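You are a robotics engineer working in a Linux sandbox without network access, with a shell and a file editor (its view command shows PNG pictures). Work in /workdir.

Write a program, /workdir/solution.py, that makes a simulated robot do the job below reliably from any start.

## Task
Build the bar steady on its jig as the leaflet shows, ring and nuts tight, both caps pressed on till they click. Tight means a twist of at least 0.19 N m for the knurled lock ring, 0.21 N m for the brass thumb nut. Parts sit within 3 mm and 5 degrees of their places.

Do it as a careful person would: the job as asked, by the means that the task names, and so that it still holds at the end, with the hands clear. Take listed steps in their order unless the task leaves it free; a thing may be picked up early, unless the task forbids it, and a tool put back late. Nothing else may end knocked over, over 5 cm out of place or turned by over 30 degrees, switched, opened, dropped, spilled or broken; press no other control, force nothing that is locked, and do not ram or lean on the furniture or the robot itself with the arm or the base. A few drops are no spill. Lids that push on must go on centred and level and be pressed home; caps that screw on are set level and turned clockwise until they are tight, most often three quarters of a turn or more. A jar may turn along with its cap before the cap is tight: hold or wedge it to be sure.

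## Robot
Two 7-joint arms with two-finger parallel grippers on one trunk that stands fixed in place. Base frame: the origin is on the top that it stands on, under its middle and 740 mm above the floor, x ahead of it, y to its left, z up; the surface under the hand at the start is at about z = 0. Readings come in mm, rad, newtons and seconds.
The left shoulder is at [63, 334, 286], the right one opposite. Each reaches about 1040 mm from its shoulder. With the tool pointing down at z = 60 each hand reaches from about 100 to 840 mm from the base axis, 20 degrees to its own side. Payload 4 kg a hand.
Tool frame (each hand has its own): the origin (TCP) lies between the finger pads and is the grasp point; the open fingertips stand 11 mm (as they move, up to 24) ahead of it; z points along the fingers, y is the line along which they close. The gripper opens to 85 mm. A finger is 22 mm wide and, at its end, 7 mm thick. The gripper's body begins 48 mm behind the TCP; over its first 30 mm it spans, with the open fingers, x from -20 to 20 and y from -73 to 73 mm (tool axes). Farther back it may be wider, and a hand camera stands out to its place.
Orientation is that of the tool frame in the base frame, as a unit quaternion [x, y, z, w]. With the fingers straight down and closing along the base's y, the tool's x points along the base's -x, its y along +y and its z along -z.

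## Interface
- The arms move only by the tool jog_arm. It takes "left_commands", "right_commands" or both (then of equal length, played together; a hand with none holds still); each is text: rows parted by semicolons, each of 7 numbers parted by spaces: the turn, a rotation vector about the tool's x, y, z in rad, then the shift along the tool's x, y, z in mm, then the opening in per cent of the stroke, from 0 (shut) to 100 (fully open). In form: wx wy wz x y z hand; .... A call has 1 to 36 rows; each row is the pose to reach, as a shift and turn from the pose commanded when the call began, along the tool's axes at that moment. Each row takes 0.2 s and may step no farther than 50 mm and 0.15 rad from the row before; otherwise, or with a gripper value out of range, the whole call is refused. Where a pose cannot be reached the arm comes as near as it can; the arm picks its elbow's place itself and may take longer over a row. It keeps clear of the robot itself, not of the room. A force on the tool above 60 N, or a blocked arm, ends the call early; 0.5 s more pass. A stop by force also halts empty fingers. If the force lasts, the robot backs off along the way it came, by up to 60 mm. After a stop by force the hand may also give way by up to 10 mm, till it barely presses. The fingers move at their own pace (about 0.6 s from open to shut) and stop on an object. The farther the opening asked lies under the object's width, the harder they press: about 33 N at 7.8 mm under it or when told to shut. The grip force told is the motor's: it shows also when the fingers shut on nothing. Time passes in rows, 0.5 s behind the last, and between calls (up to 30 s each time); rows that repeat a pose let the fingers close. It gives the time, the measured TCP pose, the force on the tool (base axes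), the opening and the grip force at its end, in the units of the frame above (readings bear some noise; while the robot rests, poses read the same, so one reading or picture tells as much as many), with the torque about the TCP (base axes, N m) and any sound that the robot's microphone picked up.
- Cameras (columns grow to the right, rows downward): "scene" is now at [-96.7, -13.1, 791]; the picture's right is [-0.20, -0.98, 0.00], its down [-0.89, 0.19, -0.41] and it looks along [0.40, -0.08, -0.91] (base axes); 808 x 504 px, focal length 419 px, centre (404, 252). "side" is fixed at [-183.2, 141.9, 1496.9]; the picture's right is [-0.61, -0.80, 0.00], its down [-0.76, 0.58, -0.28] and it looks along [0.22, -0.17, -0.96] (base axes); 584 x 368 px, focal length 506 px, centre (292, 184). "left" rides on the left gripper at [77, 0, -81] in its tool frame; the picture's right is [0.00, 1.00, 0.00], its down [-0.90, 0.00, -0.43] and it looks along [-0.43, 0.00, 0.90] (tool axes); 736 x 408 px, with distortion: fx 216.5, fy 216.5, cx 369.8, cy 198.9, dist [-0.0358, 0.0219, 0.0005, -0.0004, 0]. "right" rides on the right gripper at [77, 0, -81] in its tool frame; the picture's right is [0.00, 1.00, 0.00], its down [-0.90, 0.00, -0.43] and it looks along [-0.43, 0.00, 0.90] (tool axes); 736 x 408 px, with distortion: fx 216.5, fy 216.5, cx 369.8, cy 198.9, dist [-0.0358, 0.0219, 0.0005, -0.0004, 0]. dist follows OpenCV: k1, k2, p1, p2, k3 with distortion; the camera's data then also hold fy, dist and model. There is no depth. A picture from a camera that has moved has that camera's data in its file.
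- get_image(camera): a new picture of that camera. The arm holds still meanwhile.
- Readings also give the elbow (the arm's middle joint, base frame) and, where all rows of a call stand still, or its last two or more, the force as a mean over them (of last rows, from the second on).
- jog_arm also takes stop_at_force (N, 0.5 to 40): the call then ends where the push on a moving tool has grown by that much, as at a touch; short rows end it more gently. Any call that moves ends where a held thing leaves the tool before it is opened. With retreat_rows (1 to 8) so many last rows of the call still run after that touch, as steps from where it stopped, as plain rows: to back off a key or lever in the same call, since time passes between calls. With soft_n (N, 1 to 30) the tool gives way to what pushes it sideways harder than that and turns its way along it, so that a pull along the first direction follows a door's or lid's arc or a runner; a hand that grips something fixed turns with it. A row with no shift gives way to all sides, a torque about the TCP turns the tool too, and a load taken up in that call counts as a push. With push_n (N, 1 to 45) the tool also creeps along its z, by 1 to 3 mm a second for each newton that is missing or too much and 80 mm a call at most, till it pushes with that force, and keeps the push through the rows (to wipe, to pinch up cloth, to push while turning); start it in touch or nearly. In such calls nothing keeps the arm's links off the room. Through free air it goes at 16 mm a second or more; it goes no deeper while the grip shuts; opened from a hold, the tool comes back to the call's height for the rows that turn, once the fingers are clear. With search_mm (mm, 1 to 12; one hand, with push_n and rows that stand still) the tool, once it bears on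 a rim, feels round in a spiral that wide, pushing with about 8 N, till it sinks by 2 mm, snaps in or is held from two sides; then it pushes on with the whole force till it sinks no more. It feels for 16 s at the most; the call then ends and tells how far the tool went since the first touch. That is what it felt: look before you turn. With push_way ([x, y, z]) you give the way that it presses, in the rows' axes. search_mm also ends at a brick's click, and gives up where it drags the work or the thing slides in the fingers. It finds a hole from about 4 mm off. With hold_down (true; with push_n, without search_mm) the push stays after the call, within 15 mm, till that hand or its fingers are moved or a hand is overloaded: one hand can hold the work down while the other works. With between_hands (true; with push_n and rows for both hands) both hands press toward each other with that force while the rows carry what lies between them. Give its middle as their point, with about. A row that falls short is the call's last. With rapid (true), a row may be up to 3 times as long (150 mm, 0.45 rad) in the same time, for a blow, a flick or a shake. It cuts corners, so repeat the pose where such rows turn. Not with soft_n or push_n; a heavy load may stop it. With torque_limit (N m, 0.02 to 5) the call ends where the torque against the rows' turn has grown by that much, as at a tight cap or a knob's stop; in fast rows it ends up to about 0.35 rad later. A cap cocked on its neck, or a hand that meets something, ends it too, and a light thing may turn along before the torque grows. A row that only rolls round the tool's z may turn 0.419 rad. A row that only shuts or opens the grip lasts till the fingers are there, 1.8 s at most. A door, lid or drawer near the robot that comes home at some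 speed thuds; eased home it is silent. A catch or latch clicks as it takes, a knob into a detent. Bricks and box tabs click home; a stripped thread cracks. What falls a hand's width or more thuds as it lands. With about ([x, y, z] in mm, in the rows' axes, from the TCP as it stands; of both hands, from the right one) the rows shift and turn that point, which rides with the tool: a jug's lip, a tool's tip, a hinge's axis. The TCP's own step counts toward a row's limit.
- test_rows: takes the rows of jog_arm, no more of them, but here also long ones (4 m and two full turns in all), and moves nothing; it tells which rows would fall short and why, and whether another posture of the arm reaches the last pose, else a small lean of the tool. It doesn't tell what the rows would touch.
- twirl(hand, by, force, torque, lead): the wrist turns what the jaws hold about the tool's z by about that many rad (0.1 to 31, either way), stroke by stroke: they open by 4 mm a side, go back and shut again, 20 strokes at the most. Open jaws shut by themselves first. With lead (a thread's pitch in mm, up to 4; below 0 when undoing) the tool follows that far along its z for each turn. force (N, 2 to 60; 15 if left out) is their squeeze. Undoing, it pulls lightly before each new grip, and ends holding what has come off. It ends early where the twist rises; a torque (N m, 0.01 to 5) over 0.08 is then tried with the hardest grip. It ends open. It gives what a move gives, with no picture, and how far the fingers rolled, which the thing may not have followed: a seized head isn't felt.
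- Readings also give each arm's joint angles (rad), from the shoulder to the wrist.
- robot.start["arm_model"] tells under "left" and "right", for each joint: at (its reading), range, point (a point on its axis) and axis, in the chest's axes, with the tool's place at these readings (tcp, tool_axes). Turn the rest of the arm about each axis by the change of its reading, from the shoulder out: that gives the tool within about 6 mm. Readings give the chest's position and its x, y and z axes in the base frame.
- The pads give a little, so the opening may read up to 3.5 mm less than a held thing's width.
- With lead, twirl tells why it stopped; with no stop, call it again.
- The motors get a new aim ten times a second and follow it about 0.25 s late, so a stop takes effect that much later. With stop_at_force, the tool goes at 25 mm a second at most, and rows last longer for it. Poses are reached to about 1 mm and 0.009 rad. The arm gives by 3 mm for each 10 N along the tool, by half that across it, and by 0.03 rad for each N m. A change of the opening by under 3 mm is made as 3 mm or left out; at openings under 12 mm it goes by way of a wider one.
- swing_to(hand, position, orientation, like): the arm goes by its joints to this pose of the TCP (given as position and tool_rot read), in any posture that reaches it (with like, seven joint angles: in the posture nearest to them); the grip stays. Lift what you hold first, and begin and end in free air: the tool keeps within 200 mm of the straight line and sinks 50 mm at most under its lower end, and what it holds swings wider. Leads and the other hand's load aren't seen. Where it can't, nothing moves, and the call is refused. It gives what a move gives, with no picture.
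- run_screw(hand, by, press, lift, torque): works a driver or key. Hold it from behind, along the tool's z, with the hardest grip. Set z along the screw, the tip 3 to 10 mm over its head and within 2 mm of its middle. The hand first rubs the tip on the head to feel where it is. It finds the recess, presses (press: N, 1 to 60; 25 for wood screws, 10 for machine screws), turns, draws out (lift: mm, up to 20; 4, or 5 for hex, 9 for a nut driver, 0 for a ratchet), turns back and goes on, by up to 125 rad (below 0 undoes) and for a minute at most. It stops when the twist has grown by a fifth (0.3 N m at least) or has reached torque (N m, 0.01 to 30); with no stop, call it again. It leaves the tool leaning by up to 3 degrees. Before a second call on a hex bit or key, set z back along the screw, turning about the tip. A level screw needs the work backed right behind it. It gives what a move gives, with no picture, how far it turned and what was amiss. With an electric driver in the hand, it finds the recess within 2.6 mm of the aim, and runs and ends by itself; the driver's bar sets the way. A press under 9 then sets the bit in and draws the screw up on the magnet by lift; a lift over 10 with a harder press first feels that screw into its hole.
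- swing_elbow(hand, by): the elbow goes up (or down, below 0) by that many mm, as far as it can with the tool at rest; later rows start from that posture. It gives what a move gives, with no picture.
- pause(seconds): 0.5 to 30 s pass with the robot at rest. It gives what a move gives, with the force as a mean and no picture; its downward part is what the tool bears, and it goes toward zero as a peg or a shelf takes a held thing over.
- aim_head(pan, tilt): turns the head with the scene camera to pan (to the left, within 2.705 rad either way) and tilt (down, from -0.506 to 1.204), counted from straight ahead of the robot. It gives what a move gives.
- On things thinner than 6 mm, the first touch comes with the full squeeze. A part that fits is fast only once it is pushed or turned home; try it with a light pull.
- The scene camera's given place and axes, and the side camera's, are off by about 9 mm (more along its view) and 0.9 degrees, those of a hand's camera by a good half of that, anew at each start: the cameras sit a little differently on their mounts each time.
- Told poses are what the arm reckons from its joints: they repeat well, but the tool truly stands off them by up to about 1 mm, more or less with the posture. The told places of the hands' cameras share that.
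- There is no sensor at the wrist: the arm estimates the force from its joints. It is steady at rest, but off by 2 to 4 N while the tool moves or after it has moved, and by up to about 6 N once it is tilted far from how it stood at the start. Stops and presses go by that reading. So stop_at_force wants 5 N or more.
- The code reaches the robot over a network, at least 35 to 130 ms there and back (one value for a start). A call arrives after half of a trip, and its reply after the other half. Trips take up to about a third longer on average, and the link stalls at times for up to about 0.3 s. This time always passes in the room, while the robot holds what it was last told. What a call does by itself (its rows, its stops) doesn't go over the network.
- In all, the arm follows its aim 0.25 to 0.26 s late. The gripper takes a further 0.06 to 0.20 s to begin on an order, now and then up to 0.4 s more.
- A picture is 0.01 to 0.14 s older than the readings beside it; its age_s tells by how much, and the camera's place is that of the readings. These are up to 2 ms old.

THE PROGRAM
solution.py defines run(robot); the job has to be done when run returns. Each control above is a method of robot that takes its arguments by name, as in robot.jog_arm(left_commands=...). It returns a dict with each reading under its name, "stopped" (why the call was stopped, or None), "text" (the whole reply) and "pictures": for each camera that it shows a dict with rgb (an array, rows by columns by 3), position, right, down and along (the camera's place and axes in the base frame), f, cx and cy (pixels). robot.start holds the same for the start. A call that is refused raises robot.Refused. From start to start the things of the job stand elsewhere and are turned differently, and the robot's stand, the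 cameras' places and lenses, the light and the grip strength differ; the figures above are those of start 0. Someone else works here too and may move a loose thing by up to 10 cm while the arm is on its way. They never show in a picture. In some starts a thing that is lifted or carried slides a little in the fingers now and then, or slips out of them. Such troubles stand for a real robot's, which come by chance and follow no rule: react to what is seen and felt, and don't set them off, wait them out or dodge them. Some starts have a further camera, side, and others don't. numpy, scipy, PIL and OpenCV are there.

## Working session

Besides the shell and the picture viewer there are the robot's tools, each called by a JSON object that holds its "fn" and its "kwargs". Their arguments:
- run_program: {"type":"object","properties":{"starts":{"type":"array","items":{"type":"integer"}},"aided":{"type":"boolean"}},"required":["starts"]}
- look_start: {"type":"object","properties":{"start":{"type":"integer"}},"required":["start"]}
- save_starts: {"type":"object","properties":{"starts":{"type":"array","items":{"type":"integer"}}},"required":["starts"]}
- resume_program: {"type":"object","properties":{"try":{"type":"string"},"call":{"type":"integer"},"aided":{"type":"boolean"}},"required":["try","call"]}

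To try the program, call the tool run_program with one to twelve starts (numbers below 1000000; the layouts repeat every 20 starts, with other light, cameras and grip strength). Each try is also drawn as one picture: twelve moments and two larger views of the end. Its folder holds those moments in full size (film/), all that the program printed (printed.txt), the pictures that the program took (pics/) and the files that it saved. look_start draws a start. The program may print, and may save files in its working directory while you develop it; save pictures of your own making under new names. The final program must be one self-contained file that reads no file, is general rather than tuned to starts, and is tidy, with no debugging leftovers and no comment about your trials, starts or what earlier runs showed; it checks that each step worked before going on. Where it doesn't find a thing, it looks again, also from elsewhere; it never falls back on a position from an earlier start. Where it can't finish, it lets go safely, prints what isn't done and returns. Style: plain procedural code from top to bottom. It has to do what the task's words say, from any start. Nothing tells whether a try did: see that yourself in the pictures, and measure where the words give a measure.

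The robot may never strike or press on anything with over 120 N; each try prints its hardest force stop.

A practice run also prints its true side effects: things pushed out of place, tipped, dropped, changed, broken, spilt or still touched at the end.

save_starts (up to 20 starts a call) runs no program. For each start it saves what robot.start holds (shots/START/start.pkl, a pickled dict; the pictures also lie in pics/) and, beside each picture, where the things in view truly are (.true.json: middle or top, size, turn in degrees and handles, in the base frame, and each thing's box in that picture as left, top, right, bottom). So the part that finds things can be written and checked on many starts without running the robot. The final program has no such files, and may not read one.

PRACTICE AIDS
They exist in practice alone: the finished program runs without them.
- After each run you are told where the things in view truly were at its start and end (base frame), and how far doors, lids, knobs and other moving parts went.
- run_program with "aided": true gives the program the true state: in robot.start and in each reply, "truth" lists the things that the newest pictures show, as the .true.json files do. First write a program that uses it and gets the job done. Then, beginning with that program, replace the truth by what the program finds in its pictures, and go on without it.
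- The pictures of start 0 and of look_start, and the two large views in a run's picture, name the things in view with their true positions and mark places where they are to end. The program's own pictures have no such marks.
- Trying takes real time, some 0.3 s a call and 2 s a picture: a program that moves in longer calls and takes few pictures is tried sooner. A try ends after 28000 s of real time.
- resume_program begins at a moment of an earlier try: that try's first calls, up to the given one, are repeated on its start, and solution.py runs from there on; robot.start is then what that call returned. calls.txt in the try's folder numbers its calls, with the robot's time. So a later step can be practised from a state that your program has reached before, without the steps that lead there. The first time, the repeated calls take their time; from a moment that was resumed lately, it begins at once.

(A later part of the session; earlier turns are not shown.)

```bash
cd /workdir && cat src/p3_parts.py
```

```text
# ---------------------------------------------------------------- the parts
# A part's frame has its origin under its middle. The housing's x leads away from the grease lug.

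def drum(radius, high):
    """Balls that fill a round part."""
    size = min(radius, high / 2, 12) + 1
    count = int(7 * (radius + 1 - size) / size) + 1
    places = np.vstack([ring_points(radius + 1 - size, z, count) for z in np.unique([size - 1, high + 1 - size])])
    return with_radius(places, size)


def slab(radius, foot, top, start=0.0, end=0.0, heading=0.0):
    """The lower and the upper rim of a drum, or of a bar whose round ends lie at x = start and x = end."""
    rim = ring_points(radius, 0, 20) @ about_z(9).T
    rim[:, 0] += np.where(rim[:, 0] > 0, end, start)
    return (rim + [[foot * UP], [top * UP]]) @ about_z(heading).T


def halo(radius, high):
    """Points just round the picture of a round part whose x leads toward the camera."""
    points = ring_points(radius, 0, 16)
    return points + high * UP * (points[:, :1] < 0)


def rims(foot, high, *radii):
    """The edges of a round part: the circles on its top, and the foot of its outer wall."""
    return [arc(radius, high, high) for radius in radii] + [arc(radii[0], np.nan, foot)]


def kind_of_part(width, high, hold, colour, finish, body, stencil, outline, share,
                 holes=(), balls=None, period=0, boss=0, either_way=False):
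    """`hold` is the fingertips' height on the part and `share` how much of its outline shows as edges. `period` is
    the turn after which it looks the same (0: any), `boss` the height of its narrower lower end."""
    return SimpleNamespace(
        width=width, high=high, hold=hold, colour=colour, finish=finish, body=np.array(body),
        holes=np.reshape(holes, (-1, 2, 20, 3)), stencil=stencil, outline=np.vstack(outline), share=share,
        balls=drum(width / 2, high) if balls is None else balls, period=period, boss=boss, either_way=either_way,
        size=np.linalg.norm(np.array(body) - high / 2 * UP, axis=-1).max())


# How much a pixel counts with and without the part's colour, on its wall, its face and the wall of its hole.
PLAIN = [(1, -0.7), (1, -1), (1, -0.3)]
SHINY = [(0.6, -0.2), (1, -0.8), (0.3, 0)]
SHINY_ANYHOW = [(1, -0.5), (1, -0.5), (0.3, 0)]
SEALED = [(0, 0), (1, -1), (0, 0)]

HOLES = grid([-40.6, -13.5, 13.5, 40.6], [0], [8])
ARM_EDGES = np.vstack([side((34, -13.3), (68, -13.3), 9.5, 9.5, 8), side((68, 13.3), (34, 13.3), 9.5, 9.5, 8),
                       arc(13.3, 9.5, 9.5, 70, 0, -90, 90)])
KINDS = {
    "sleeve": kind_of_part(
        width=25, high=70, hold=45, colour="bronze", finish=SHINY,
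        body=[slab(16, 0, 4), slab(12.5, 4, 70)], holes=[slab(10, 0, 70)], balls=chain((0, 0, 10), (0, 0, 60), 15, 5),
        stencil=[("bronze", grid([11], [-5, 5], [5, 20, 35, 50])), ("dark", ring_points(5, 70, 6)),
                 ("glint", ring_points(11.2, 70)), ("not bench", ring_points(14, 3)),
                 ("bench", np.delete(halo(21, 0), range(5, 12), 0)),
                 ("bench", np.vstack([halo(17.5, 70)[5:12], grid([0], [-17.5, 17.5], [35, 52, 70])]))],
        outline=[arc(12.3, 69.4, 69.4), arc(9.9, 69.4, 69.4), arc(15.9, np.nan, 1.5)], share=0.75),
    "housing": kind_of_part(
        width=58.5, high=50, hold=28, colour="paint", finish=PLAIN, period=360,
        body=[*[slab(13, 0, 10, 0, 70, turn) for turn in ARM_HEADINGS], slab(7.5, 0, 10, -50), slab(29.3, 0, 50)],
        balls=np.vstack([drum(29.3, 50), [-48, 0, 5, 13], with_radius([NIPPLE, *three_times(STUD)] + 20 * UP, 5),
                         *[chain(arm / 2, arm, 14, 4) for arm in three_times(STUD + 2 * UP)]]),
        stencil=[("paint", ring_points(26.5, 50)), ("blue", ring_points(26.5, 30)),
                 ("not bench", three_times(grid([45, 60, 75], [-7, 7], [10]))),
                 ("bench", three_times(grid([58, 72], [-24, 24], [5]))),
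                 ("not bench", np.array([[-42, 0, 10], [-50, 0, 16]])),
                 ("bench", three_times(grid([-45, -55], [0], [10]))[2:]), ("glint", grid([-50], [0], [14, 20]))],
        outline=[arc(29.1, 49.4, 49.4), arc(23.6, 49.4, 49.4), *[turned(ARM_EDGES, turn) for turn in ARM_HEADINGS]],
        share=0.75),
    "bearing": kind_of_part(
        width=47, high=12, hold=5, colour="red", finish=SEALED, either_way=True,
        body=[slab(20.8, 0, 12)], holes=[slab(15.2, 0, 12)],
        stencil=[("red", ring_points(18, 12)), ("not red", ring_points(7, 12, 6)), ("bench", halo(29, 12))],
        outline=rims(0, 11.2, 23.3, 20.7, 15.2, 12.5), share=0.85),
    "spacer": kind_of_part(
        width=47, high=12, hold=5, colour="black", finish=PLAIN, either_way=True,
        body=[slab(23.2, 0, 12)], holes=[slab(18.2, 0, 12)],
        stencil=[("black", ring_points(20.8, 12)), ("bench", grid([0, 6], [-6, 6], [12])), ("bench", halo(28.5, 12))],
        outline=[arc(22.8, 11.8, 0), arc(18.2, 0, 11.8), arc(22.8, np.nan, 11.8), arc(18.2, 11.8, np.nan)], share=0.78),
    "lock ring": kind_of_part(
        width=56, high=18, hold=6.5, colour="steel", finish=SHINY, boss=6,
        body=[slab(23, 0, 6), slab(28, 6, 18)], holes=[slab(13, 0, 18)],
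        stencil=[("steel", ring_points(24, 18)), ("steel", ring_points(17, 18)), ("bench", halo(33, 18))],
        outline=rims(6, 18, 27.9, 13.4), share=0.85),
    "link": kind_of_part(
        width=25, high=8, hold=0.5, colour="paint", finish=PLAIN, period=180, either_way=True,
        body=[slab(12.5, 0, 8, -40.8, 40.8)], holes=[slab(4.35, 0, 8, x, x) for x in HOLES[:, 0]],
        balls=grid(np.linspace(-47, 47, 11), [-6.5, 6.5], [1.5], [6.5]),
        stencil=[("paint", grid([-27, 0, 27], [0], [8])), ("paint", grid([-45, -20, 20, 45], [-8.5, 8.5], [8])),
                 ("dot", HOLES), ("not blue", grid([-40, -20, 0, 20, 40], [-20, 20], [4])),
                 ("not blue", grid([-62, 62], [-5, 5], [4]))],
        outline=[side((-40, -12.8), (40, -12.8), 7.6, 7.6, 14), side((40, 12.8), (-40, 12.8), 7.6, 7.6, 14),
                 arc(12.6, 7.6, 7.6, 40.8, 0, -90, 90), arc(12.6, 7.6, 7.6, -40.8, 0, 90, 270),
                 *[arc(4.3, 7.6, 7.6, x) for x in HOLES[:, 0]]], share=0.9),
    "nut": kind_of_part(
        width=28, high=16, hold=3, colour="bronze", finish=SHINY, boss=5,
        body=[slab(8.5, 0, 5), slab(14, 5, 16)], holes=[slab(4.2, 0, 16)],
        stencil=[("brass", ring_points(9.5, 16)), ("dot", ring_points(1, 16, 4)), ("bench", halo(19, 16))],
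        outline=rims(5, 15.9, 13.8, 4.1), share=0.8),
    "red cap": kind_of_part(
        width=14, high=15, hold=5, colour="red", finish=PLAIN, body=[slab(7, 0, 15)], holes=[slab(3.7, 0, 10)],
        stencil=[("red", ring_points(3.5, 15, 6)), ("red", ring_points(3.5, 7, 6)), ("bench", halo(12, 15))],
        outline=rims(0, 14, 6.8), share=0.8),
    "yellow cap": kind_of_part(
        width=27, high=20, hold=10, colour="bronze", finish=PLAIN, boss=8, body=[slab(9.8, 0, 8), slab(13.4, 8, 20)],
        stencil=[("yellow", ring_points(9.5, 20)), ("not dot", ring_points(1, 20, 4)), ("bench", halo(18.5, 20))],
        outline=rims(8, 18.9, 13.3), share=0.78),
}


def thing_at(kind, pose, lean=0.0, doubt=0.0):
    """A part in the room. Its top has tipped toward its heading by `lean`; a stray one does not stand on the bench."""
    return SimpleNamespace(kind=kind, pose=np.array(pose, float), lean=lean, doubt=doubt, width=KINDS[kind].width,
                           on_edge=False, stray=False, examined=False)


def axes_of(thing):
    return about_z(thing.pose[3]) @ about([0, np.radians(thing.lean), 0]) @ about([thing.on_edge * np.pi / 2, 0, 0])


def points_of(thing, points):
    return points @ axes_of(thing).T + thing.pose[:3]


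def balls_of(thing):
    balls = KINDS[thing.kind].balls
    return np.column_stack([points_of(thing, balls[:, :3]), balls[:, 3]])


def waist_of(thing):
    """The middle of the part's widest piece."""
    return points_of(thing, (KINDS[thing.kind].boss + KINDS[thing.kind].high) / 2 * UP)


def foot_of(thing):
    return points_of(thing, KINDS[thing.kind].body)[..., 2].min()


def apart(place, second):
    """The level distance between two places or poses."""
    return np.linalg.norm(place[..., :2] - second[..., :2], axis=-1)


def clouds_of(thing):
    """Clouds of points that outline a part."""
    part = KINDS[thing.kind]
    if thing.kind == "link":
        return [points_of(thing, grid([-55, 55], [-14, 14], [0, 9]))]
    clouds = [np.vstack([ring_points(part.width / 2 + 3, z) for z in (0, part.high + 1)])]
    if thing.kind == "housing":
        clouds += [grid([20, 85], [-15, 15], [0, 14]) @ about_z(heading).T for heading in ARM_HEADINGS]
    return [points_of(thing, cloud) for cloud in clouds]


def all_clouds(things):
    return [cloud for thing in things for cloud in clouds_of(thing)]


def things_balls(*but):
    """The balls of all that is known to stand on the bench and on the jig."""
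    things = [balls_of(thing) for thing in job.loose + job.built if not any(thing is spared for spared in but)]
    return np.vstack([job.rest, balls_at(job.jig, JIG_BALLS), *things])


def overlap(thing, second):
    return gap_between(balls_of(thing), balls_of(second)) < 0


def forget(thing):
    job.loose = [old for old in job.loose if old is not thing]


# ---------------------------------------------------------------- fitting parts to pictures

PATCH = 110


def evidence_in(view, kind):
    """For each pixel, how far it speaks for and against a part being there. Glare and what may hide it say little."""
    colour = view.layers[KINDS[kind].colour]
    against = (1 - colour) * (1 - 0.7 * view.layers["white"]) * (1 - 0.6 * (view.built | ~view.clear))
    known = view.free & {"black": view.clear, "steel": view.open}.get(KINDS[kind].colour, True)
    return np.dstack([colour, against]).astype(np.float32) * known[..., None]


def patch_of(view, kind, middle, radius):
    """The evidence for a part in a square of the picture round a place, and the edges between its rows and columns."""
    centre = project(view, middle)
    scale = PATCH / 2 / np.abs(project(view, as_clouds(np.array([[*middle, radius]]))[0]) - centre).max()
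    warp = np.column_stack([scale * np.eye(2), PATCH / 2 - scale * centre])
    evidence, shades, free = (cv2.warpAffine(np.float32(layer), warp, (PATCH, PATCH))
                              for layer in (evidence_in(view, kind), np.log(view.rgb + 15), view.free))
    shades = cv2.GaussianBlur(shades, (0, 0), 1.0)
    slopes = [np.abs(np.diff(shades, axis=axis, append=0)).max(2) * max(scale, 1) for axis in (0, 1)]
    edges = np.ravel([np.where(free > 0.9, ramp(slope, 0.03, 0.14), 0.3) for slope in slopes]).astype(np.float32)
    return SimpleNamespace(view=view, scale=scale, offset=warp[:, 2], evidence=evidence.reshape(-1, 2), edges=edges)


def silhouettes(patch, kind, origins, axes):
    """Drawings of a part in some attitudes: 1 on its wall, 2 on its face, 3 on the wall of a hole."""
    part = KINDS[kind]
    points = np.einsum("nij,prkj->nprki", axes, np.concatenate([part.body, part.holes])) + origins[:, None, None, None]
    pixels = np.clip(16 * (project(patch.view, points) * patch.scale + patch.offset), -2e4, 2e4).astype(np.int32)
    from_above = ((patch.view.place - origins) * axes[:, :, 2]).sum(1) > part.high / 2
    blind = part.holes[:, 1, 0, 2] < part.high
    drawings = np.zeros((len(origins), PATCH, PATCH), np.uint8)
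    for drawing, slabs, near in zip(drawings, pixels, from_above.astype(int)):
        for piece in slabs[:len(part.body)][::2 * near - 1]:
            cv2.fillConvexPoly(drawing, cv2.convexHull(piece.reshape(-1, 2)), 1, shift=4)
            cv2.fillConvexPoly(drawing, piece[near], 2, shift=4)
        for hole, is_blind in zip(slabs[len(part.body):], blind):
            if not (is_blind and near):
                cv2.fillConvexPoly(drawing, hole[near], 3, shift=4)
            area, through = cv2.intersectConvexConvex(*np.float32(hole))
            if area > 0 and not is_blind:
                cv2.fillConvexPoly(drawing, np.int32(through), 0, shift=4)
    return drawings


def cover(patches, drawings, finish):
    """How well each of some drawings, made for every patch, accounts for the part's colour there: 1 at best,
    and 0.4 where the colours tell nothing."""
    score = sum((drawn == label).reshape(len(drawn), -1).astype(np.float32) @ (patch.evidence @ np.float32(weights))
                for patch, drawn in zip(patches, drawings) for label, weights in enumerate(finish, 1))
    return (score + 120 * len(patches)) / sum(patch.evidence[:, 0].sum() + 300 for patch in patches)


def on_edges(patches, drawings):
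    """How far the lines of each of some drawings, made for every patch, lie on edges: 1 at best."""
    lines = [np.stack([drawn != np.roll(drawn, -1, axis) for axis in (1, 2)], 1) for drawn in drawings]
    lines = [line.reshape(len(line), -1).astype(np.float32) for line in lines]
    return sum(line @ patch.edges for patch, line in zip(patches, lines)) / (1 + sum(line.sum(1) for line in lines))


def climb(score, spread, rounds=8):
    """The values within about `spread` of zero that score best, and their score: each round varies the best so far."""
    spread = np.array(spread, float)
    values = job.chance.uniform(-1, 1, (80, len(spread))) * spread * (np.arange(80) > 0)[:, None]
    scores = score(values)
    for k in range(1, rounds + 1):
        best = np.argsort(-scores)[:8]
        scatter = job.chance.normal(0, 0.5, (40, len(spread))) * spread * 0.02 ** (k / rounds)
        varied = np.repeat(values[best], 5, 0) + scatter
        values, scores = np.vstack([values[best], varied]), np.concatenate([scores[best], score(varied)])
    return values[np.argsort(-scores)[:4]].mean(0), scores.max()


def fit_part(view, kind, pose, reach=7):
    """An upright part fitted near a pose, by its silhouette and then by its edges, and the share of those that show."""
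    part = KINDS[kind]
    patch = patch_of(view, kind, pose[:3] + part.high / 2 * UP, part.size + reach + 2)

    def score(tries):
        drawings = silhouettes(patch, kind, pose[:3] + tries * [1, 1, 0], about_z(pose[3] + tries[:, 2]))
        return cover([patch], [drawings], part.finish)

    (x, y, turn), _ = climb(score, (reach, reach, 8 * bool(part.period)))
    fits = [fit_pose(view, part.outline, start, (2, 2, 1e-3, 0.3 if part.period else 1e-3), (2, 1.5, 1.5))
            for start in (pose + [x, y, 0, turn], pose)]
    return fits[bool(fits[1][1] > fits[0][1] + 0.15)]


def on_level(view, kind, pose, level):
    """The pose on another level in which a part's top shows at the same place in the picture."""
    sight = pose[:3] + KINDS[kind].high * UP - view.place
    return pose + [*sight * (level - pose[2]) / sight[2], 0]


def find_parts(view, spots):
    """The upright parts that a picture shows on some spots of the bench, the likeliest first."""
    found, kept = [], []
    toward = np.degrees(np.arctan2(*(view.place - spots)[:, 1::-1].T))
    for kind, part in KINDS.items():
        levels = (LINK_REST_TOP, 0.0) if kind == "link" else (0.0,)
        poses = np.column_stack([spots + np.mean(levels) * UP, toward])
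        if part.period:
            sample = [("paint", np.array([8 * UP]))] if kind == "link" else part.stencil[:1]
            poses = poses[likeness(view, sample, poses) > 0.5]
            poses = (poses[:, None] + grid([0], [0], [0], np.arange(0, part.period, 7.5))).reshape(-1, 4)
        scores = likeness(view, part.stencil, poses)
        for _ in range(7):
            if not len(scores) or scores.max() < 0.65:
                break
            pose, score = best_pose(view, part.stencil, poses[[scores.argmax()]], 3, 7.5 * bool(part.period))
            if score > 0.84:
                fits = [fit_part(view, kind, on_level(view, kind, pose, level)) for level in levels]
                fitted, share = max(fits, key=lambda fit: fit[1])
                found.append(thing_at(kind, fitted, doubt=4 * (1 - score) + 2 * max(part.share - share, 0)))
            scores[apart(poses, pose) < 30] = 0
    for thing in sorted(found, key=lambda thing: thing.doubt):
        in_sight = outside_of(view, all_clouds(kept + job.built))[pixels_of(view, waist_of(thing))]
        if thing.doubt < 0.7 and in_sight and not any(overlap(thing, better) for better in kept):
            kept.append(thing)
    return kept


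def level_at(places):
    """The height of the bench or the jig's plate under some places."""
    x, y, _ = np.moveaxis(into_frame(job.jig, places), -1, 0)
    return PLATE_TOP * ((x > PLATE_X[0]) & (x < PLATE_X[1]) & (np.abs(y) < PLATE_Y[1]))


def like_the_ring(views, middles):
    """How far the edges round some places are those of the lock ring, which has the colour of the plate."""
    stencil = [("edge", ring_points(13.4, 9, 16)), ("smooth", ring_points(18.3, 9, 16)),
               ("edge", ring_points(27.9, 7, 24))]
    return np.mean([likeness(view, stencil, with_radius(middles, 0)) for view in views], 0)


def carve(views, kind, near):
    """The place near another where the most room shows in a part's colour from all views."""
    steps, size = np.arange(-60, 61, 4), KINDS[kind].size
    cells = grid(near[0] + steps, near[1] + steps, np.arange(2, 111, 4))
    if kind == "lock ring" and level_at(near):
        return cells[like_the_ring(views, cells).argmax()]
    coloured = np.ones(len(cells))
    for view in views:
        pro, con = evidence_in(view, kind)[pixels_of(view, cells)].T
        coloured *= pro + 0.3 * (1 - pro - con)
    coloured *= ramp(apart(cells, near), 150, 0) * ramp(cells[:, 2], 300, 0)
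    amount = ndimage.gaussian_filter(coloured.reshape(len(steps), len(steps), -1), size / 5, mode="constant")
    core = (np.linalg.norm(cells - cells[amount.argmax()], axis=1) < size + 6) * (coloured ** 2 + 1e-9)
    return core @ cells / core.sum()


def fit_anyhow(views, kind, near, toward=None):
    """A part in the attitude that suits some views best, and how well. Its top may be known to lean `toward` a side."""
    part, middle, reach = KINDS[kind], carve(views, kind, near), 15 if kind == "link" else 7
    patches = [patch_of(view, kind, middle, part.size + 1.7 * reach) for view in views]
    finish = SHINY_ANYHOW if part.finish is SHINY else part.finish

    def score(middles, axes):
        origins = middles - part.high / 2 * axes[:, :, 2]
        above = origins[:, 2] + (axes[:, 2] @ part.body.reshape(-1, 3).T).min(1) - level_at(middles)
        drawings = [silhouettes(patch, kind, origins, axes) for patch in patches]
        merit = (cover(patches, drawings, finish) + on_edges(patches, drawings)) / 2
        merit -= 0.01 * np.maximum(-above, 0) + 0.002 * np.clip(above, 0, 8)
        merit -= 0.01 * np.maximum(above - np.interp(apart(middles, job.jig), [35, 60], [75, 38]), 0)
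        return merit if toward is None else merit + 0.05 * np.minimum(axes[:, :, 2] @ toward, 0)

    def refined(middle, axes, shift, turn, rounds=12):
        values, merit = climb(lambda tries: score(middle + tries[:, :3], about(tries[:, 3:]) @ axes),
                              [shift] * 3 + [turn] * 3, rounds)
        return merit, middle + values[:3], about(values[3:]) @ axes

    if part.period:
        headings, rolls = grid(np.arange(0, part.period, 15), [0, 60, -60] if kind == "link" else [0]).T
        starts = about_z(headings) @ about(np.multiply.outer(np.radians(rolls), [1, 0, 0]))
    else:
        headings, leans = np.vstack([grid([0], [0, 180]), grid(np.arange(0, 360, 30), [45, 90, 135])]).T
        starts = about_z(headings) @ about(np.multiply.outer(np.radians(leans), [0, 1, 0]))
    rough = sorted((refined(middle, axes, reach, 0.25, 4) for axes in starts), key=lambda fit: -fit[0])
    _, middle, axes = max((refined(*fit[1:], 0.6 * reach, 0.3) for fit in rough[:6]), key=lambda fit: fit[0])
    twins = [about_z(turn) for turn in ARM_HEADINGS] if kind == "housing" else [np.eye(3), np.diag([1, -1, -1])]
    merit, middle, axes = max((refined(middle, axes @ twin, 4, 0.2) for twin in twins), key=lambda fit: fit[0])
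    return as_thing(kind, middle, axes), merit


def as_thing(kind, middle, axes):
    """A part from its middle and its axes; one that is nearly upright or upside down is taken to be so."""
    part = KINDS[kind]
    if part.either_way and axes[2, 2] < 0:
        axes = axes * [1, -1, -1]
    if part.period:
        way = axes[:, 0] * (-1 if kind == "link" and axes[2, 0] > 0 else 1)
        lean = np.degrees(np.arcsin(-way[2])) * (kind == "link")
    else:
        way, lean = axes[:, 2], np.degrees(np.arccos(np.clip(axes[2, 2], -1, 1)))
    lean = 0.0 if lean < (4 if kind == "link" else 12) else 180.0 if lean > 160 else lean
    thing = thing_at(kind, [*middle, np.degrees(np.arctan2(way[1], way[0]))], lean)
    if kind == "link" and abs(axes[2, 1]) > axes[2, 2]:
        thing.on_edge, thing.width = True, part.high
    thing.pose[:3] -= part.high / 2 * axes_of(thing)[:, 2]
    above = foot_of(thing) - level_at(middle)
    thing.pose[2] -= above * (above < 3)
    thing.stray, thing.examined = bool(lean or thing.pose[2] > 0.5), True
    return thing


# ---------------------------------------------------------------- holds

def holds_on(hand, thing, things, headings=None, tilts=(0,), shifts=(0,), play=PLAY):
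    """The ways in which a hand can come to a part and hold it across its axis, the easiest first.

    `shifts` move the fingers off the part's middle. Tilted fingers are set a little aside, so that they reach far down
    the part while their lower corner stays clear.
    """
    waist = waist_of(thing)
    if headings is None:
        headings = thing.pose[3] + np.arange(0, 360, 180 if thing.kind == "link" or 0 < thing.lean < 180 else 15)
    headings, tilts, shifts = grid(headings, tilts, shifts).T
    axes, slant = pointing_down(headings, tilts), np.sin(np.radians(tilts))[:, None]
    aside = shifts[:, None] * about_z(headings)[:, :, 0]
    floor = foot_of(thing) + {"lock ring": 5, "link": -5 * (thing.pose[2] > PLATE_TOP + 1)}.get(thing.kind, 0)
    if thing.stray and len(job.built) > 1 and apart(waist, job.jig) < 15:
        floor = max(floor, HOUSING_TOP - 1)
    height = np.maximum(waist[2] - 7 if thing.lean or thing.on_edge else thing.pose[2] + KINDS[thing.kind].hold,
                        floor + 1.5 + (11 - 7 * np.abs(slant)) * np.abs(slant))
    if thing.kind == "link":
        height += (aside @ axes_of(thing)[:, :1]) * axes_of(thing)[2, 0]
    tips = waist * [1, 1, 0] + aside + height * UP + 7 * slant * axes[:, :, 0]
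    places = tips - fingertip(thing.width) * axes[:, :, 2]
    joints, ok = inverse(hand, np.vstack([places, places - BACK * axes[:, :, 2]]), np.vstack([axes, axes]))
    near, far = np.split(joints, 2)
    ok = np.all(np.split(ok, 2), 0) & (np.abs(near - far).max(1) < 1.0)
    holds = []
    for k in np.flatnonzero(ok):
        path = near[k] + np.linspace(0, 1, 8)[:, None] ** 2 * (far[k] - near[k])
        gap = clearance(hand, path, hand_balls(thing.width + play), things).min()
        alike = [old for old in job.failed if np.linalg.norm(places[k] - old.place) < 30
                 and np.abs(np.diag(axes[k].T @ old.axes)).min() > 0.88]
        tried = sum(0.4 + 0.6 * (hand == old.hand and axes[k, :, 0] @ old.axes[:, 0] > 0) for old in alike)
        cost = (abs(tilts[k]) / 10 + (tilts[k] < 0) + 4 * ramp(gap, 20, 0) + 2 * ramp(abs(near[k, 5]), 0.25, 0.05)
                + 0.2 * abs(near[k, 6] - joints_now(hand)[6]) + 2 * ramp(abs(near[k, 6]), 2.4, 3)
                + 3 * ramp(abs(near[k, 0]), 1.6, 2.4) + abs(shifts[k]) / 15 + 8 * tried)
        if gap > 0:
            holds.append(SimpleNamespace(hand=hand, place=places[k], axes=axes[k], heading=headings[k], tilt=tilts[k],
                                         shift=shifts[k], grasp=(hand, tilts[k], shifts[k]), play=play, joints=near[k],
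                                         cost=cost))
    return sorted(holds, key=lambda hold: hold.cost)


def righting(hold, thing):
    """How a change of the tool's tilt can bring a held part nearest to upright in a way in which it rests.

    Returns the tilt at which to set it down, the lean that it then has, and its heading from the tool's.
    """
    turn = wrapped(thing.pose[3] - hold.heading) if thing.lean < 180 else 180.0 * (hold.tilt >= 0)
    for lean in (0, 90, 180):
        tilt = hold.tilt + (thing.lean - lean) * (1 if abs(turn) < 90 else -1)
        if TILT_RANGE[0] - 17 <= tilt <= TILT_RANGE[1] + 17:
            return np.clip(tilt, *TILT_RANGE), lean, turn
```

```bash
cd /workdir && cat src/p5_look.py src/p8_run.py
```

```text
# ---------------------------------------------------------------- looking

BENCH = np.stack(np.meshgrid(np.arange(*BENCH_X, 4), np.arange(*BENCH_Y, 4), 0, indexing="ij"), -1)[:, :, 0]


def roomy(hand, places, axes, margin):
    """Which of some tool poses the hand can take with room to spare."""
    joints, ok = inverse(hand, places, axes)
    return ok & (clearance(hand, joints, hand_balls(STROKE), things_balls()) > margin)


def parking_place(hand):
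    """A pose on an arm's own side, as far from the jig and the other arm as the room allows."""
    bearings, radii = np.meshgrid(np.arange(-165, 166, 15), [250, 360])
    places, axes = round_base(hand, bearings.ravel(), radii.reshape(-1, 1), 400), pointing_down(bearings.ravel())
    sectors = ndimage.label(roomy(hand, places, axes, 30).reshape(radii.shape))[0].ravel()
    if not sectors.any():
        raise Trouble(f"there is no room to put the {hand} arm away")
    bearing = np.degrees(joints_now(hand)[0]) * job.arms[hand].axes[0, 2]
    near = sectors[np.where(sectors > 0, np.abs(bearings.ravel() - bearing), np.inf).argmin()]
    away = sum(np.linalg.norm(places - place, axis=1) for place in (job.jig[:3], job.arms[other(hand)].points[0]))
    best = np.where(sectors == near, away, 0).argmax()
    return places[best], axes[best]


def park(hand):
    if not job.parked[hand]:
        job.parking[hand] = job.parking.get(hand) or parking_place(hand)
        swing(hand, *job.parking[hand])
        job.parked[hand], job.idle[hand] = True, arm_now(hand)


def go(hand, place, axes):
    """Brings a hand to a pose, with the other arm out of its way."""
    park(other(hand))
    job.parked[hand] = False
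    swing(hand, place, axes)


def own_hand(hand):
    """Clouds of points that outline the fingers and the palm of a hand."""
    half, tip = width_now(hand) / 2, fingertip(width_now(hand))
    finger = np.vstack([grid([-12, 12], [half - 1, half + 9], [tip + 1, tip - 38]),
                        grid([-14, 14], [half + 18], [tip - 38])])
    knuckle = np.vstack([grid([-15, 15], [half - 1, half + 18], [tip - 34]),
                         grid([-20, 20], [0, 0.46 * half + 52], [-52])])
    clouds = [finger, knuckle, finger * [1, -1, 1], knuckle * [1, -1, 1], grid([-22, 22], [-45, 45], [-42, -52])]
    return [cloud @ axes_now(hand).T + place_now(hand) for cloud in clouds]


def picture(camera):
    view = view_of(job.robot.get_image(camera=camera)["pictures"][camera], job.fix[camera])
    add_plain_layers(view)
    return without(view, own_hand(camera)) if camera in HANDS else view


def bench_spots():
    return from_frame(job.jig, BENCH.reshape(-1, 3))


def leaflet_cloud():
    layers = [grid(np.linspace(z * np.tan(LEAFLET_LEAN), LEAFLET_DEEP, 6), np.linspace(-1, 1, 9) * LEAFLET_HALF, [z])
              for z in np.linspace(0, LEAFLET_HIGH, 6)]
    return from_frame(on_pose(job.jig, job.leaflet), np.vstack(layers))


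def in_colour(view):
    """Adds to a view its colour layers, where the robot and the leaflet leave it clear, where the bench lies open,
    and which spots of the bench it shows."""
    bodies = np.vstack([MAST[:-5]] + [arm_now(hand)[:23] for hand in HANDS]) - [0, 0, 0, 6]
    view.clear = outside_of(view, [leaflet_cloud(), *as_clouds(bodies)])
    plate = ~outside_of(view, [from_frame(job.jig, grid(PLATE_X, PLATE_Y, [0, PLATE_TOP]))]) & view.free
    view.built = ~outside_of(view, all_clouds(job.built))
    view.open = view.clear & ~plate & ~view.built
    view.range = min(2.7 * view.f, max(1.6 * view.place[2], 260))
    pixel = pixels_of(view, bench_spots() + 8 * UP)
    view.shown = view.open[pixel] & (np.linalg.norm(bench_spots() - view.place, axis=1) < view.range)
    green = view.shown & (view.layers["green"][pixel] > 0.5)
    add_colour_layers(view, np.median(view.rgb[pixel][green] if green.sum() > 50 else view.rgb.reshape(-1, 3), 0))
    return view


def look(camera):
    """Takes a picture, and brings what is known of the bench and its loose parts up to date with it."""
    view = in_colour(picture(camera))
    shown, pixel = view.shown.reshape(BENCH.shape[:2]), pixels_of(view, bench_spots() + 8 * UP)
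    near = view.open[pixel] & (np.linalg.norm(bench_spots() - view.place, axis=1) < 1.3 * view.range)
    near, taken = near.reshape(shown.shape), (near & (view.layers["not bench"][pixel] > 0.45)).reshape(shown.shape)
    spots = bench_spots()[(ndimage.maximum_filter(near, 7) & ndimage.maximum_filter(taken, 11)).ravel()]
    view.found = find_parts(view, spots[level_at(spots) == 0])

    def is_outdated(thing):
        in_view = (view.open[pixels_of(view, as_clouds(balls_of(thing)).reshape(-1, 3))].all()
                   and np.linalg.norm(thing.pose[:3] - view.place) < 0.9 * view.range)
        return in_view or any(overlap(thing, new) or (new.kind == thing.kind and apart(new.pose, thing.pose) < 35)
                              for new in view.found)

    job.loose = view.found + [thing for thing in job.loose if not is_outdated(thing)]
    job.bare[shown], job.unseen[ndimage.minimum_filter(shown, 9)] = ~taken[shown], False
    return view


def outlooks(hand, target, count, tilts, distances, margin):
    """Tool poses, as unlike each other as can be, from which a hand's camera sees a place."""
    headings, tilts, distances = grid(np.arange(0, 360, 30), tilts, distances).T
    axes = pointing_down(headings, tilts)
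    places = target - 25 * axes[:, :, 0] - distances[:, None] * axes[:, :, 2]
    rolls = inverse(hand, places, axes)[0][:, 6]
    ok = np.flatnonzero(roomy(hand, places, axes, margin) & (np.abs(rolls) < 2.6))
    traits = np.column_stack([axes[:, :2, 1], tilts / 50, distances / 130])
    chosen = list(ok[:1])
    while len(chosen) < min(count, len(ok)):
        chosen.append(ok[np.linalg.norm(traits[ok, None] - traits[chosen], axis=2).min(1).argmax()])
    return [(hand, places[k], axes[k]) for k in sorted(chosen, key=lambda k: rolls[k])]


def outlooks_on(target, count):
    """Close outlooks on a place from several sides, for the hand that gets the widest round of them."""
    def merit(poses):
        sides = np.array([axes[:, 1] for _, _, axes in poses])
        return sides.var(0).sum() + 0.15 * (not job.parked[poses[0][0]]) if poses else -1

    for tilts, distances in (([-25, -5], [75]), ([-25, -5, 20, 40], [75, 140])):
        poses = max((outlooks(hand, target, count, tilts, distances, 20) for hand in HANDS), key=merit)
        if len(poses) == count:
            break
    return poses


def unexplained(view, kind):
    """A view without the known things that might be taken for a part."""
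    alike = [thing for thing in job.built if KINDS[thing.kind].colour == KINDS[kind].colour and thing.kind != "bearing"]
    marks = as_clouds(balls_at(job.jig, JIG_MARKS.get(KINDS[kind].colour, np.zeros((0, 4)))))
    return without(view, [*all_clouds(job.loose + alike), *marks, leaflet_cloud()])


def suspects_in(view, kind, near):
    """The places, the nearest first, where a picture shows about as much of a part's colour as the part has."""
    spots, size = bench_spots(), KINDS[kind].size
    spots[:, 2] = level_at(spots) + 8
    coloured = evidence_in(unexplained(view, kind), kind)[pixels_of(view, spots)][:, 0] > 0.5
    coloured &= np.linalg.norm(spots - view.place, axis=1) < 1.3 * view.range
    blobs = ndimage.label(ndimage.maximum_filter(coloured.reshape(BENCH.shape[:2]), 3))[0].ravel() * coloured
    areas = 16 * np.bincount(blobs) / size ** 2
    places = [spots[blobs == k].mean(0) for k in np.flatnonzero((areas > 0.25) & (areas < 8)) if k]
    if kind == "lock ring":
        spots = spots[spots[:, 2] > PLATE_TOP]
        alike = like_the_ring([view], spots)
        places += [spots[alike.argmax()]] * bool(alike.max() > 0.72)
    return sorted(places, key=lambda place: apart(place, near))


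def examine(kind, place, toward=None):
    """Looks at a place from several sides. Returns the part that lies there, however it lies, or None."""
    views = []
    for hand, tool_place, axes in outlooks_on(place, 3):
        with suppress(Trouble):
            go(hand, tool_place, axes)
            views.append(unexplained(in_colour(picture(hand)), kind))
    thing, merit = fit_anyhow(views, kind, place, toward) if views else (None, 0)
    trace("examine", kind, near=place, pose=thing.pose if thing else 0, lean=thing.lean if thing else 0, merit=merit)
    return thing if merit > 0.38 else None


def next_part(camera, kind, known, near):
    """Looks for one more part of a kind than those at the places `known`; one that was dropped may lie anyhow."""
    view = look(camera)
    for thing in sorted(view.found, key=lambda thing: apart(thing.pose, near)):
        if thing.kind == kind and all(apart(thing.pose, place) > 20 for place in known):
            return thing
    for place in suspects_in(view, kind, near)[:3] if kind in job.dropped else []:
        if all(apart(place, old) > 25 for old in job.examined):
            job.examined.append(place)
            thing = examine(kind, place)
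            if thing:
                job.loose.append(thing)
                return thing


def look_from_above(kind, known, near):
    """Looks the bench over with the scene camera, both arms being out of the way."""
    found = []
    for pan in (-1.0, 1.0, 0.0):
        for hand in HANDS:
            park(hand)
        noted(job.robot.aim_head(pan=pan, tilt=1.15))
        found.append(next_part("scene", kind, known, near))
        if found[-1] and kind in job.dropped:
            break
    return next(filter(None, found), None)


def look_round(kind, place):
    """Looks for a part that was lost at a place: first from close by, then from above."""
    known, job.examined = [thing.pose for thing in job.loose if thing.kind == kind], []
    for hand, tool_place, axes in outlooks_on(place * [1, 1, 0] + 70 * UP, 2):
        with suppress(Trouble):
            go(hand, tool_place, axes)
            thing = next_part(hand, kind, known, place)
            if thing:
                return thing
    return look_from_above(kind, known, place)


def look_for(kind):
    """Looks from above, and then with the hands wherever the bench has not been seen, till a part of a kind shows."""
    job.unseen, job.examined = np.ones(BENCH.shape[:2], bool), []
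    look_from_above(kind, [], job.jig)
    bearings, radii, turns = grid(np.arange(-160, 161, 20), [210, 330, 450, 570], [0, 180]).T
    axes, poses, spots = pointing_down(bearings + turns), [], bench_spots()
    for hand in HANDS:
        places = round_base(hand, bearings, radii[:, None], 230)
        poses += [(hand, places[k], axes[k]) for k in np.flatnonzero(roomy(hand, places, axes, 30))]
    in_sight = np.all([np.abs((spots - place) @ turn[:, :2] - [30, 0]) < [130, 230] for _, place, turn in poses], 2)
    likely = ramp(apart(spots, job.jig), 700, 300) * (room_gap(with_radius(spots + 40 * UP, 0)) > 10)
    for _ in range(18):
        if any(thing.kind == kind for thing in job.loose):
            return
        best = (in_sight @ (likely * (job.unseen.ravel() + 0.03))).argmax()
        likely[in_sight[best]] *= 0.4
        with suppress(Trouble):
            go(*poses[best])
            next_part(poses[best][0], kind, [], poses[best][1])
    job.dropped.add(kind)
    raise Trouble(f"no {kind} is to be seen", 5)


def find_workplace():
    """Finds the jig and the leaflet with the scene camera."""
    for pan in (None, 0.0, 0.5, -0.5, 1.0, -1.0):
        if pan is not None:
            noted(job.robot.aim_head(pan=pan, tilt=1.1))
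        view = picture("scene")
        jig, score = find_jig(view)
        if score > 0.6:
            job.leaflet, job.jig = find_leaflet(view, jig)[0], jig * [1, 1, 0, 1]
            return
    raise Trouble("the jig is not to be seen")


def calibrate():
    """Measures on the jig how each camera sits on its mount, and where the jig stands."""
    fits = []
    for hand in HANDS:
        park(other(hand))
        views, poses = [], []
        for _, place, axes in outlooks(hand, job.jig[:3], 5, [-20, 0, 20], [130, 210], 35):
            with suppress(Trouble):
                go(hand, place, axes)
                view = picture(hand)
                pose, score = find_jig(view, job.jig)
                if score > 0.5:
                    views.append(view)
                    poses.append(pose)
        if views:
            job.fix[hand], pose, share = fit_camera(views, poses)
            fits.append((len(views) * share, pose))
    if not fits:
        raise Trouble("neither hand's camera gets to see the jig")
    job.jig = max(fits, key=lambda fit: fit[0])[1]
    for hand in HANDS:
        park(hand)
    view = picture("scene")
    pose, score = find_jig(view, job.jig)
    if score > 0.6:
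        job.fix["scene"] = fit_camera([view], [pose], job.jig)[0]


# ---------------------------------------------------------------- the job

def begin(robot):
    """Sets up what is known at the start."""
    start = robot.start
    chest, chest_axes = np.array(start["chest position"], float), np.array(start["chest axes"], float)
    vars(job).update(
        robot=robot, now=start, sounds="", chance=np.random.default_rng(0), jig=None, housing_turn=0.0,
        arms={}, parking={}, parked=dict.fromkeys(HANDS, False), opening=dict.fromkeys(HANDS, STROKE),
        fix=dict.fromkeys(HANDS + ("scene",), np.zeros(7)),
        bare=np.zeros(BENCH.shape[:2], bool), unseen=np.ones(BENCH.shape[:2], bool),
        loose=[], built=[], rest=np.zeros((0, 4)), failed=[], dropped=set(), examined=[],
        held=None, low=None, astray=None)
    for hand in HANDS:
        model = {name: np.array(value, float) for name, value in start["arm_model"][hand].items()}
        job.arms[hand] = SimpleNamespace(
            at=model["at"], range=model["range"], points=model["point"] @ chest_axes + chest,
            axes=model["axis"] @ chest_axes, tcp=model["tcp"] @ chest_axes + chest,
            tool_axes=(model["tool_axes"] @ chest_axes).T)
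    job.idle = {hand: arm_now(hand) for hand in HANDS}


def clear_up():
    """After a mishap: draws the hand back from the work, and sets down what it still holds."""
    if job.held and not has_hold(job.held.hand, job.held.width):
        job.astray = held_pose()[:3]
        let_go(job.held.hand, job.held.width)
    if job.low:
        draw_back()
    if job.held:
        set_down([job.held.grasp, (job.held.hand, 0, 0)])


def with_retries(action, *arguments):
    """Does something anew after each mishap, till it works or the patience with it is used up."""
    patience = PATIENCE
    while True:
        try:
            clear_up()
            return action(*arguments)
        except Exception as trouble:
            patience -= trouble.weight if isinstance(trouble, Trouble) else 4
            if patience <= 0:
                raise
            print(f"{trouble}; trying again")


def stand_clear():
    """Sets down what is still held, if need be right under the hand, and takes both arms out of the way."""
    with suppress(Trouble, job.robot.Refused):
        clear_up()
    if job.held:
        hand = job.held.hand
        job.low = hand, place_now(hand)
        feel_to(hand, place_now(hand) * [1, 1, 0], axes_now(hand))
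        let_go(hand, PLAY)
        draw_back()
    for hand in HANDS:
        with suppress(Trouble, job.robot.Refused):
            park(hand)


def run(robot):
    begin(robot)
    try:
        find_workplace()
        with_retries(calibrate)
        for step in STEPS:
            with_retries(do_step, step)
        print("The bar steady is built.")
    except Exception as trouble:
        print(f"Stopped: {trouble}. Not done:", ", ".join(step.kind for step in STEPS[len(job.built):]))
    if job.jig is not None:
        stand_clear()
```

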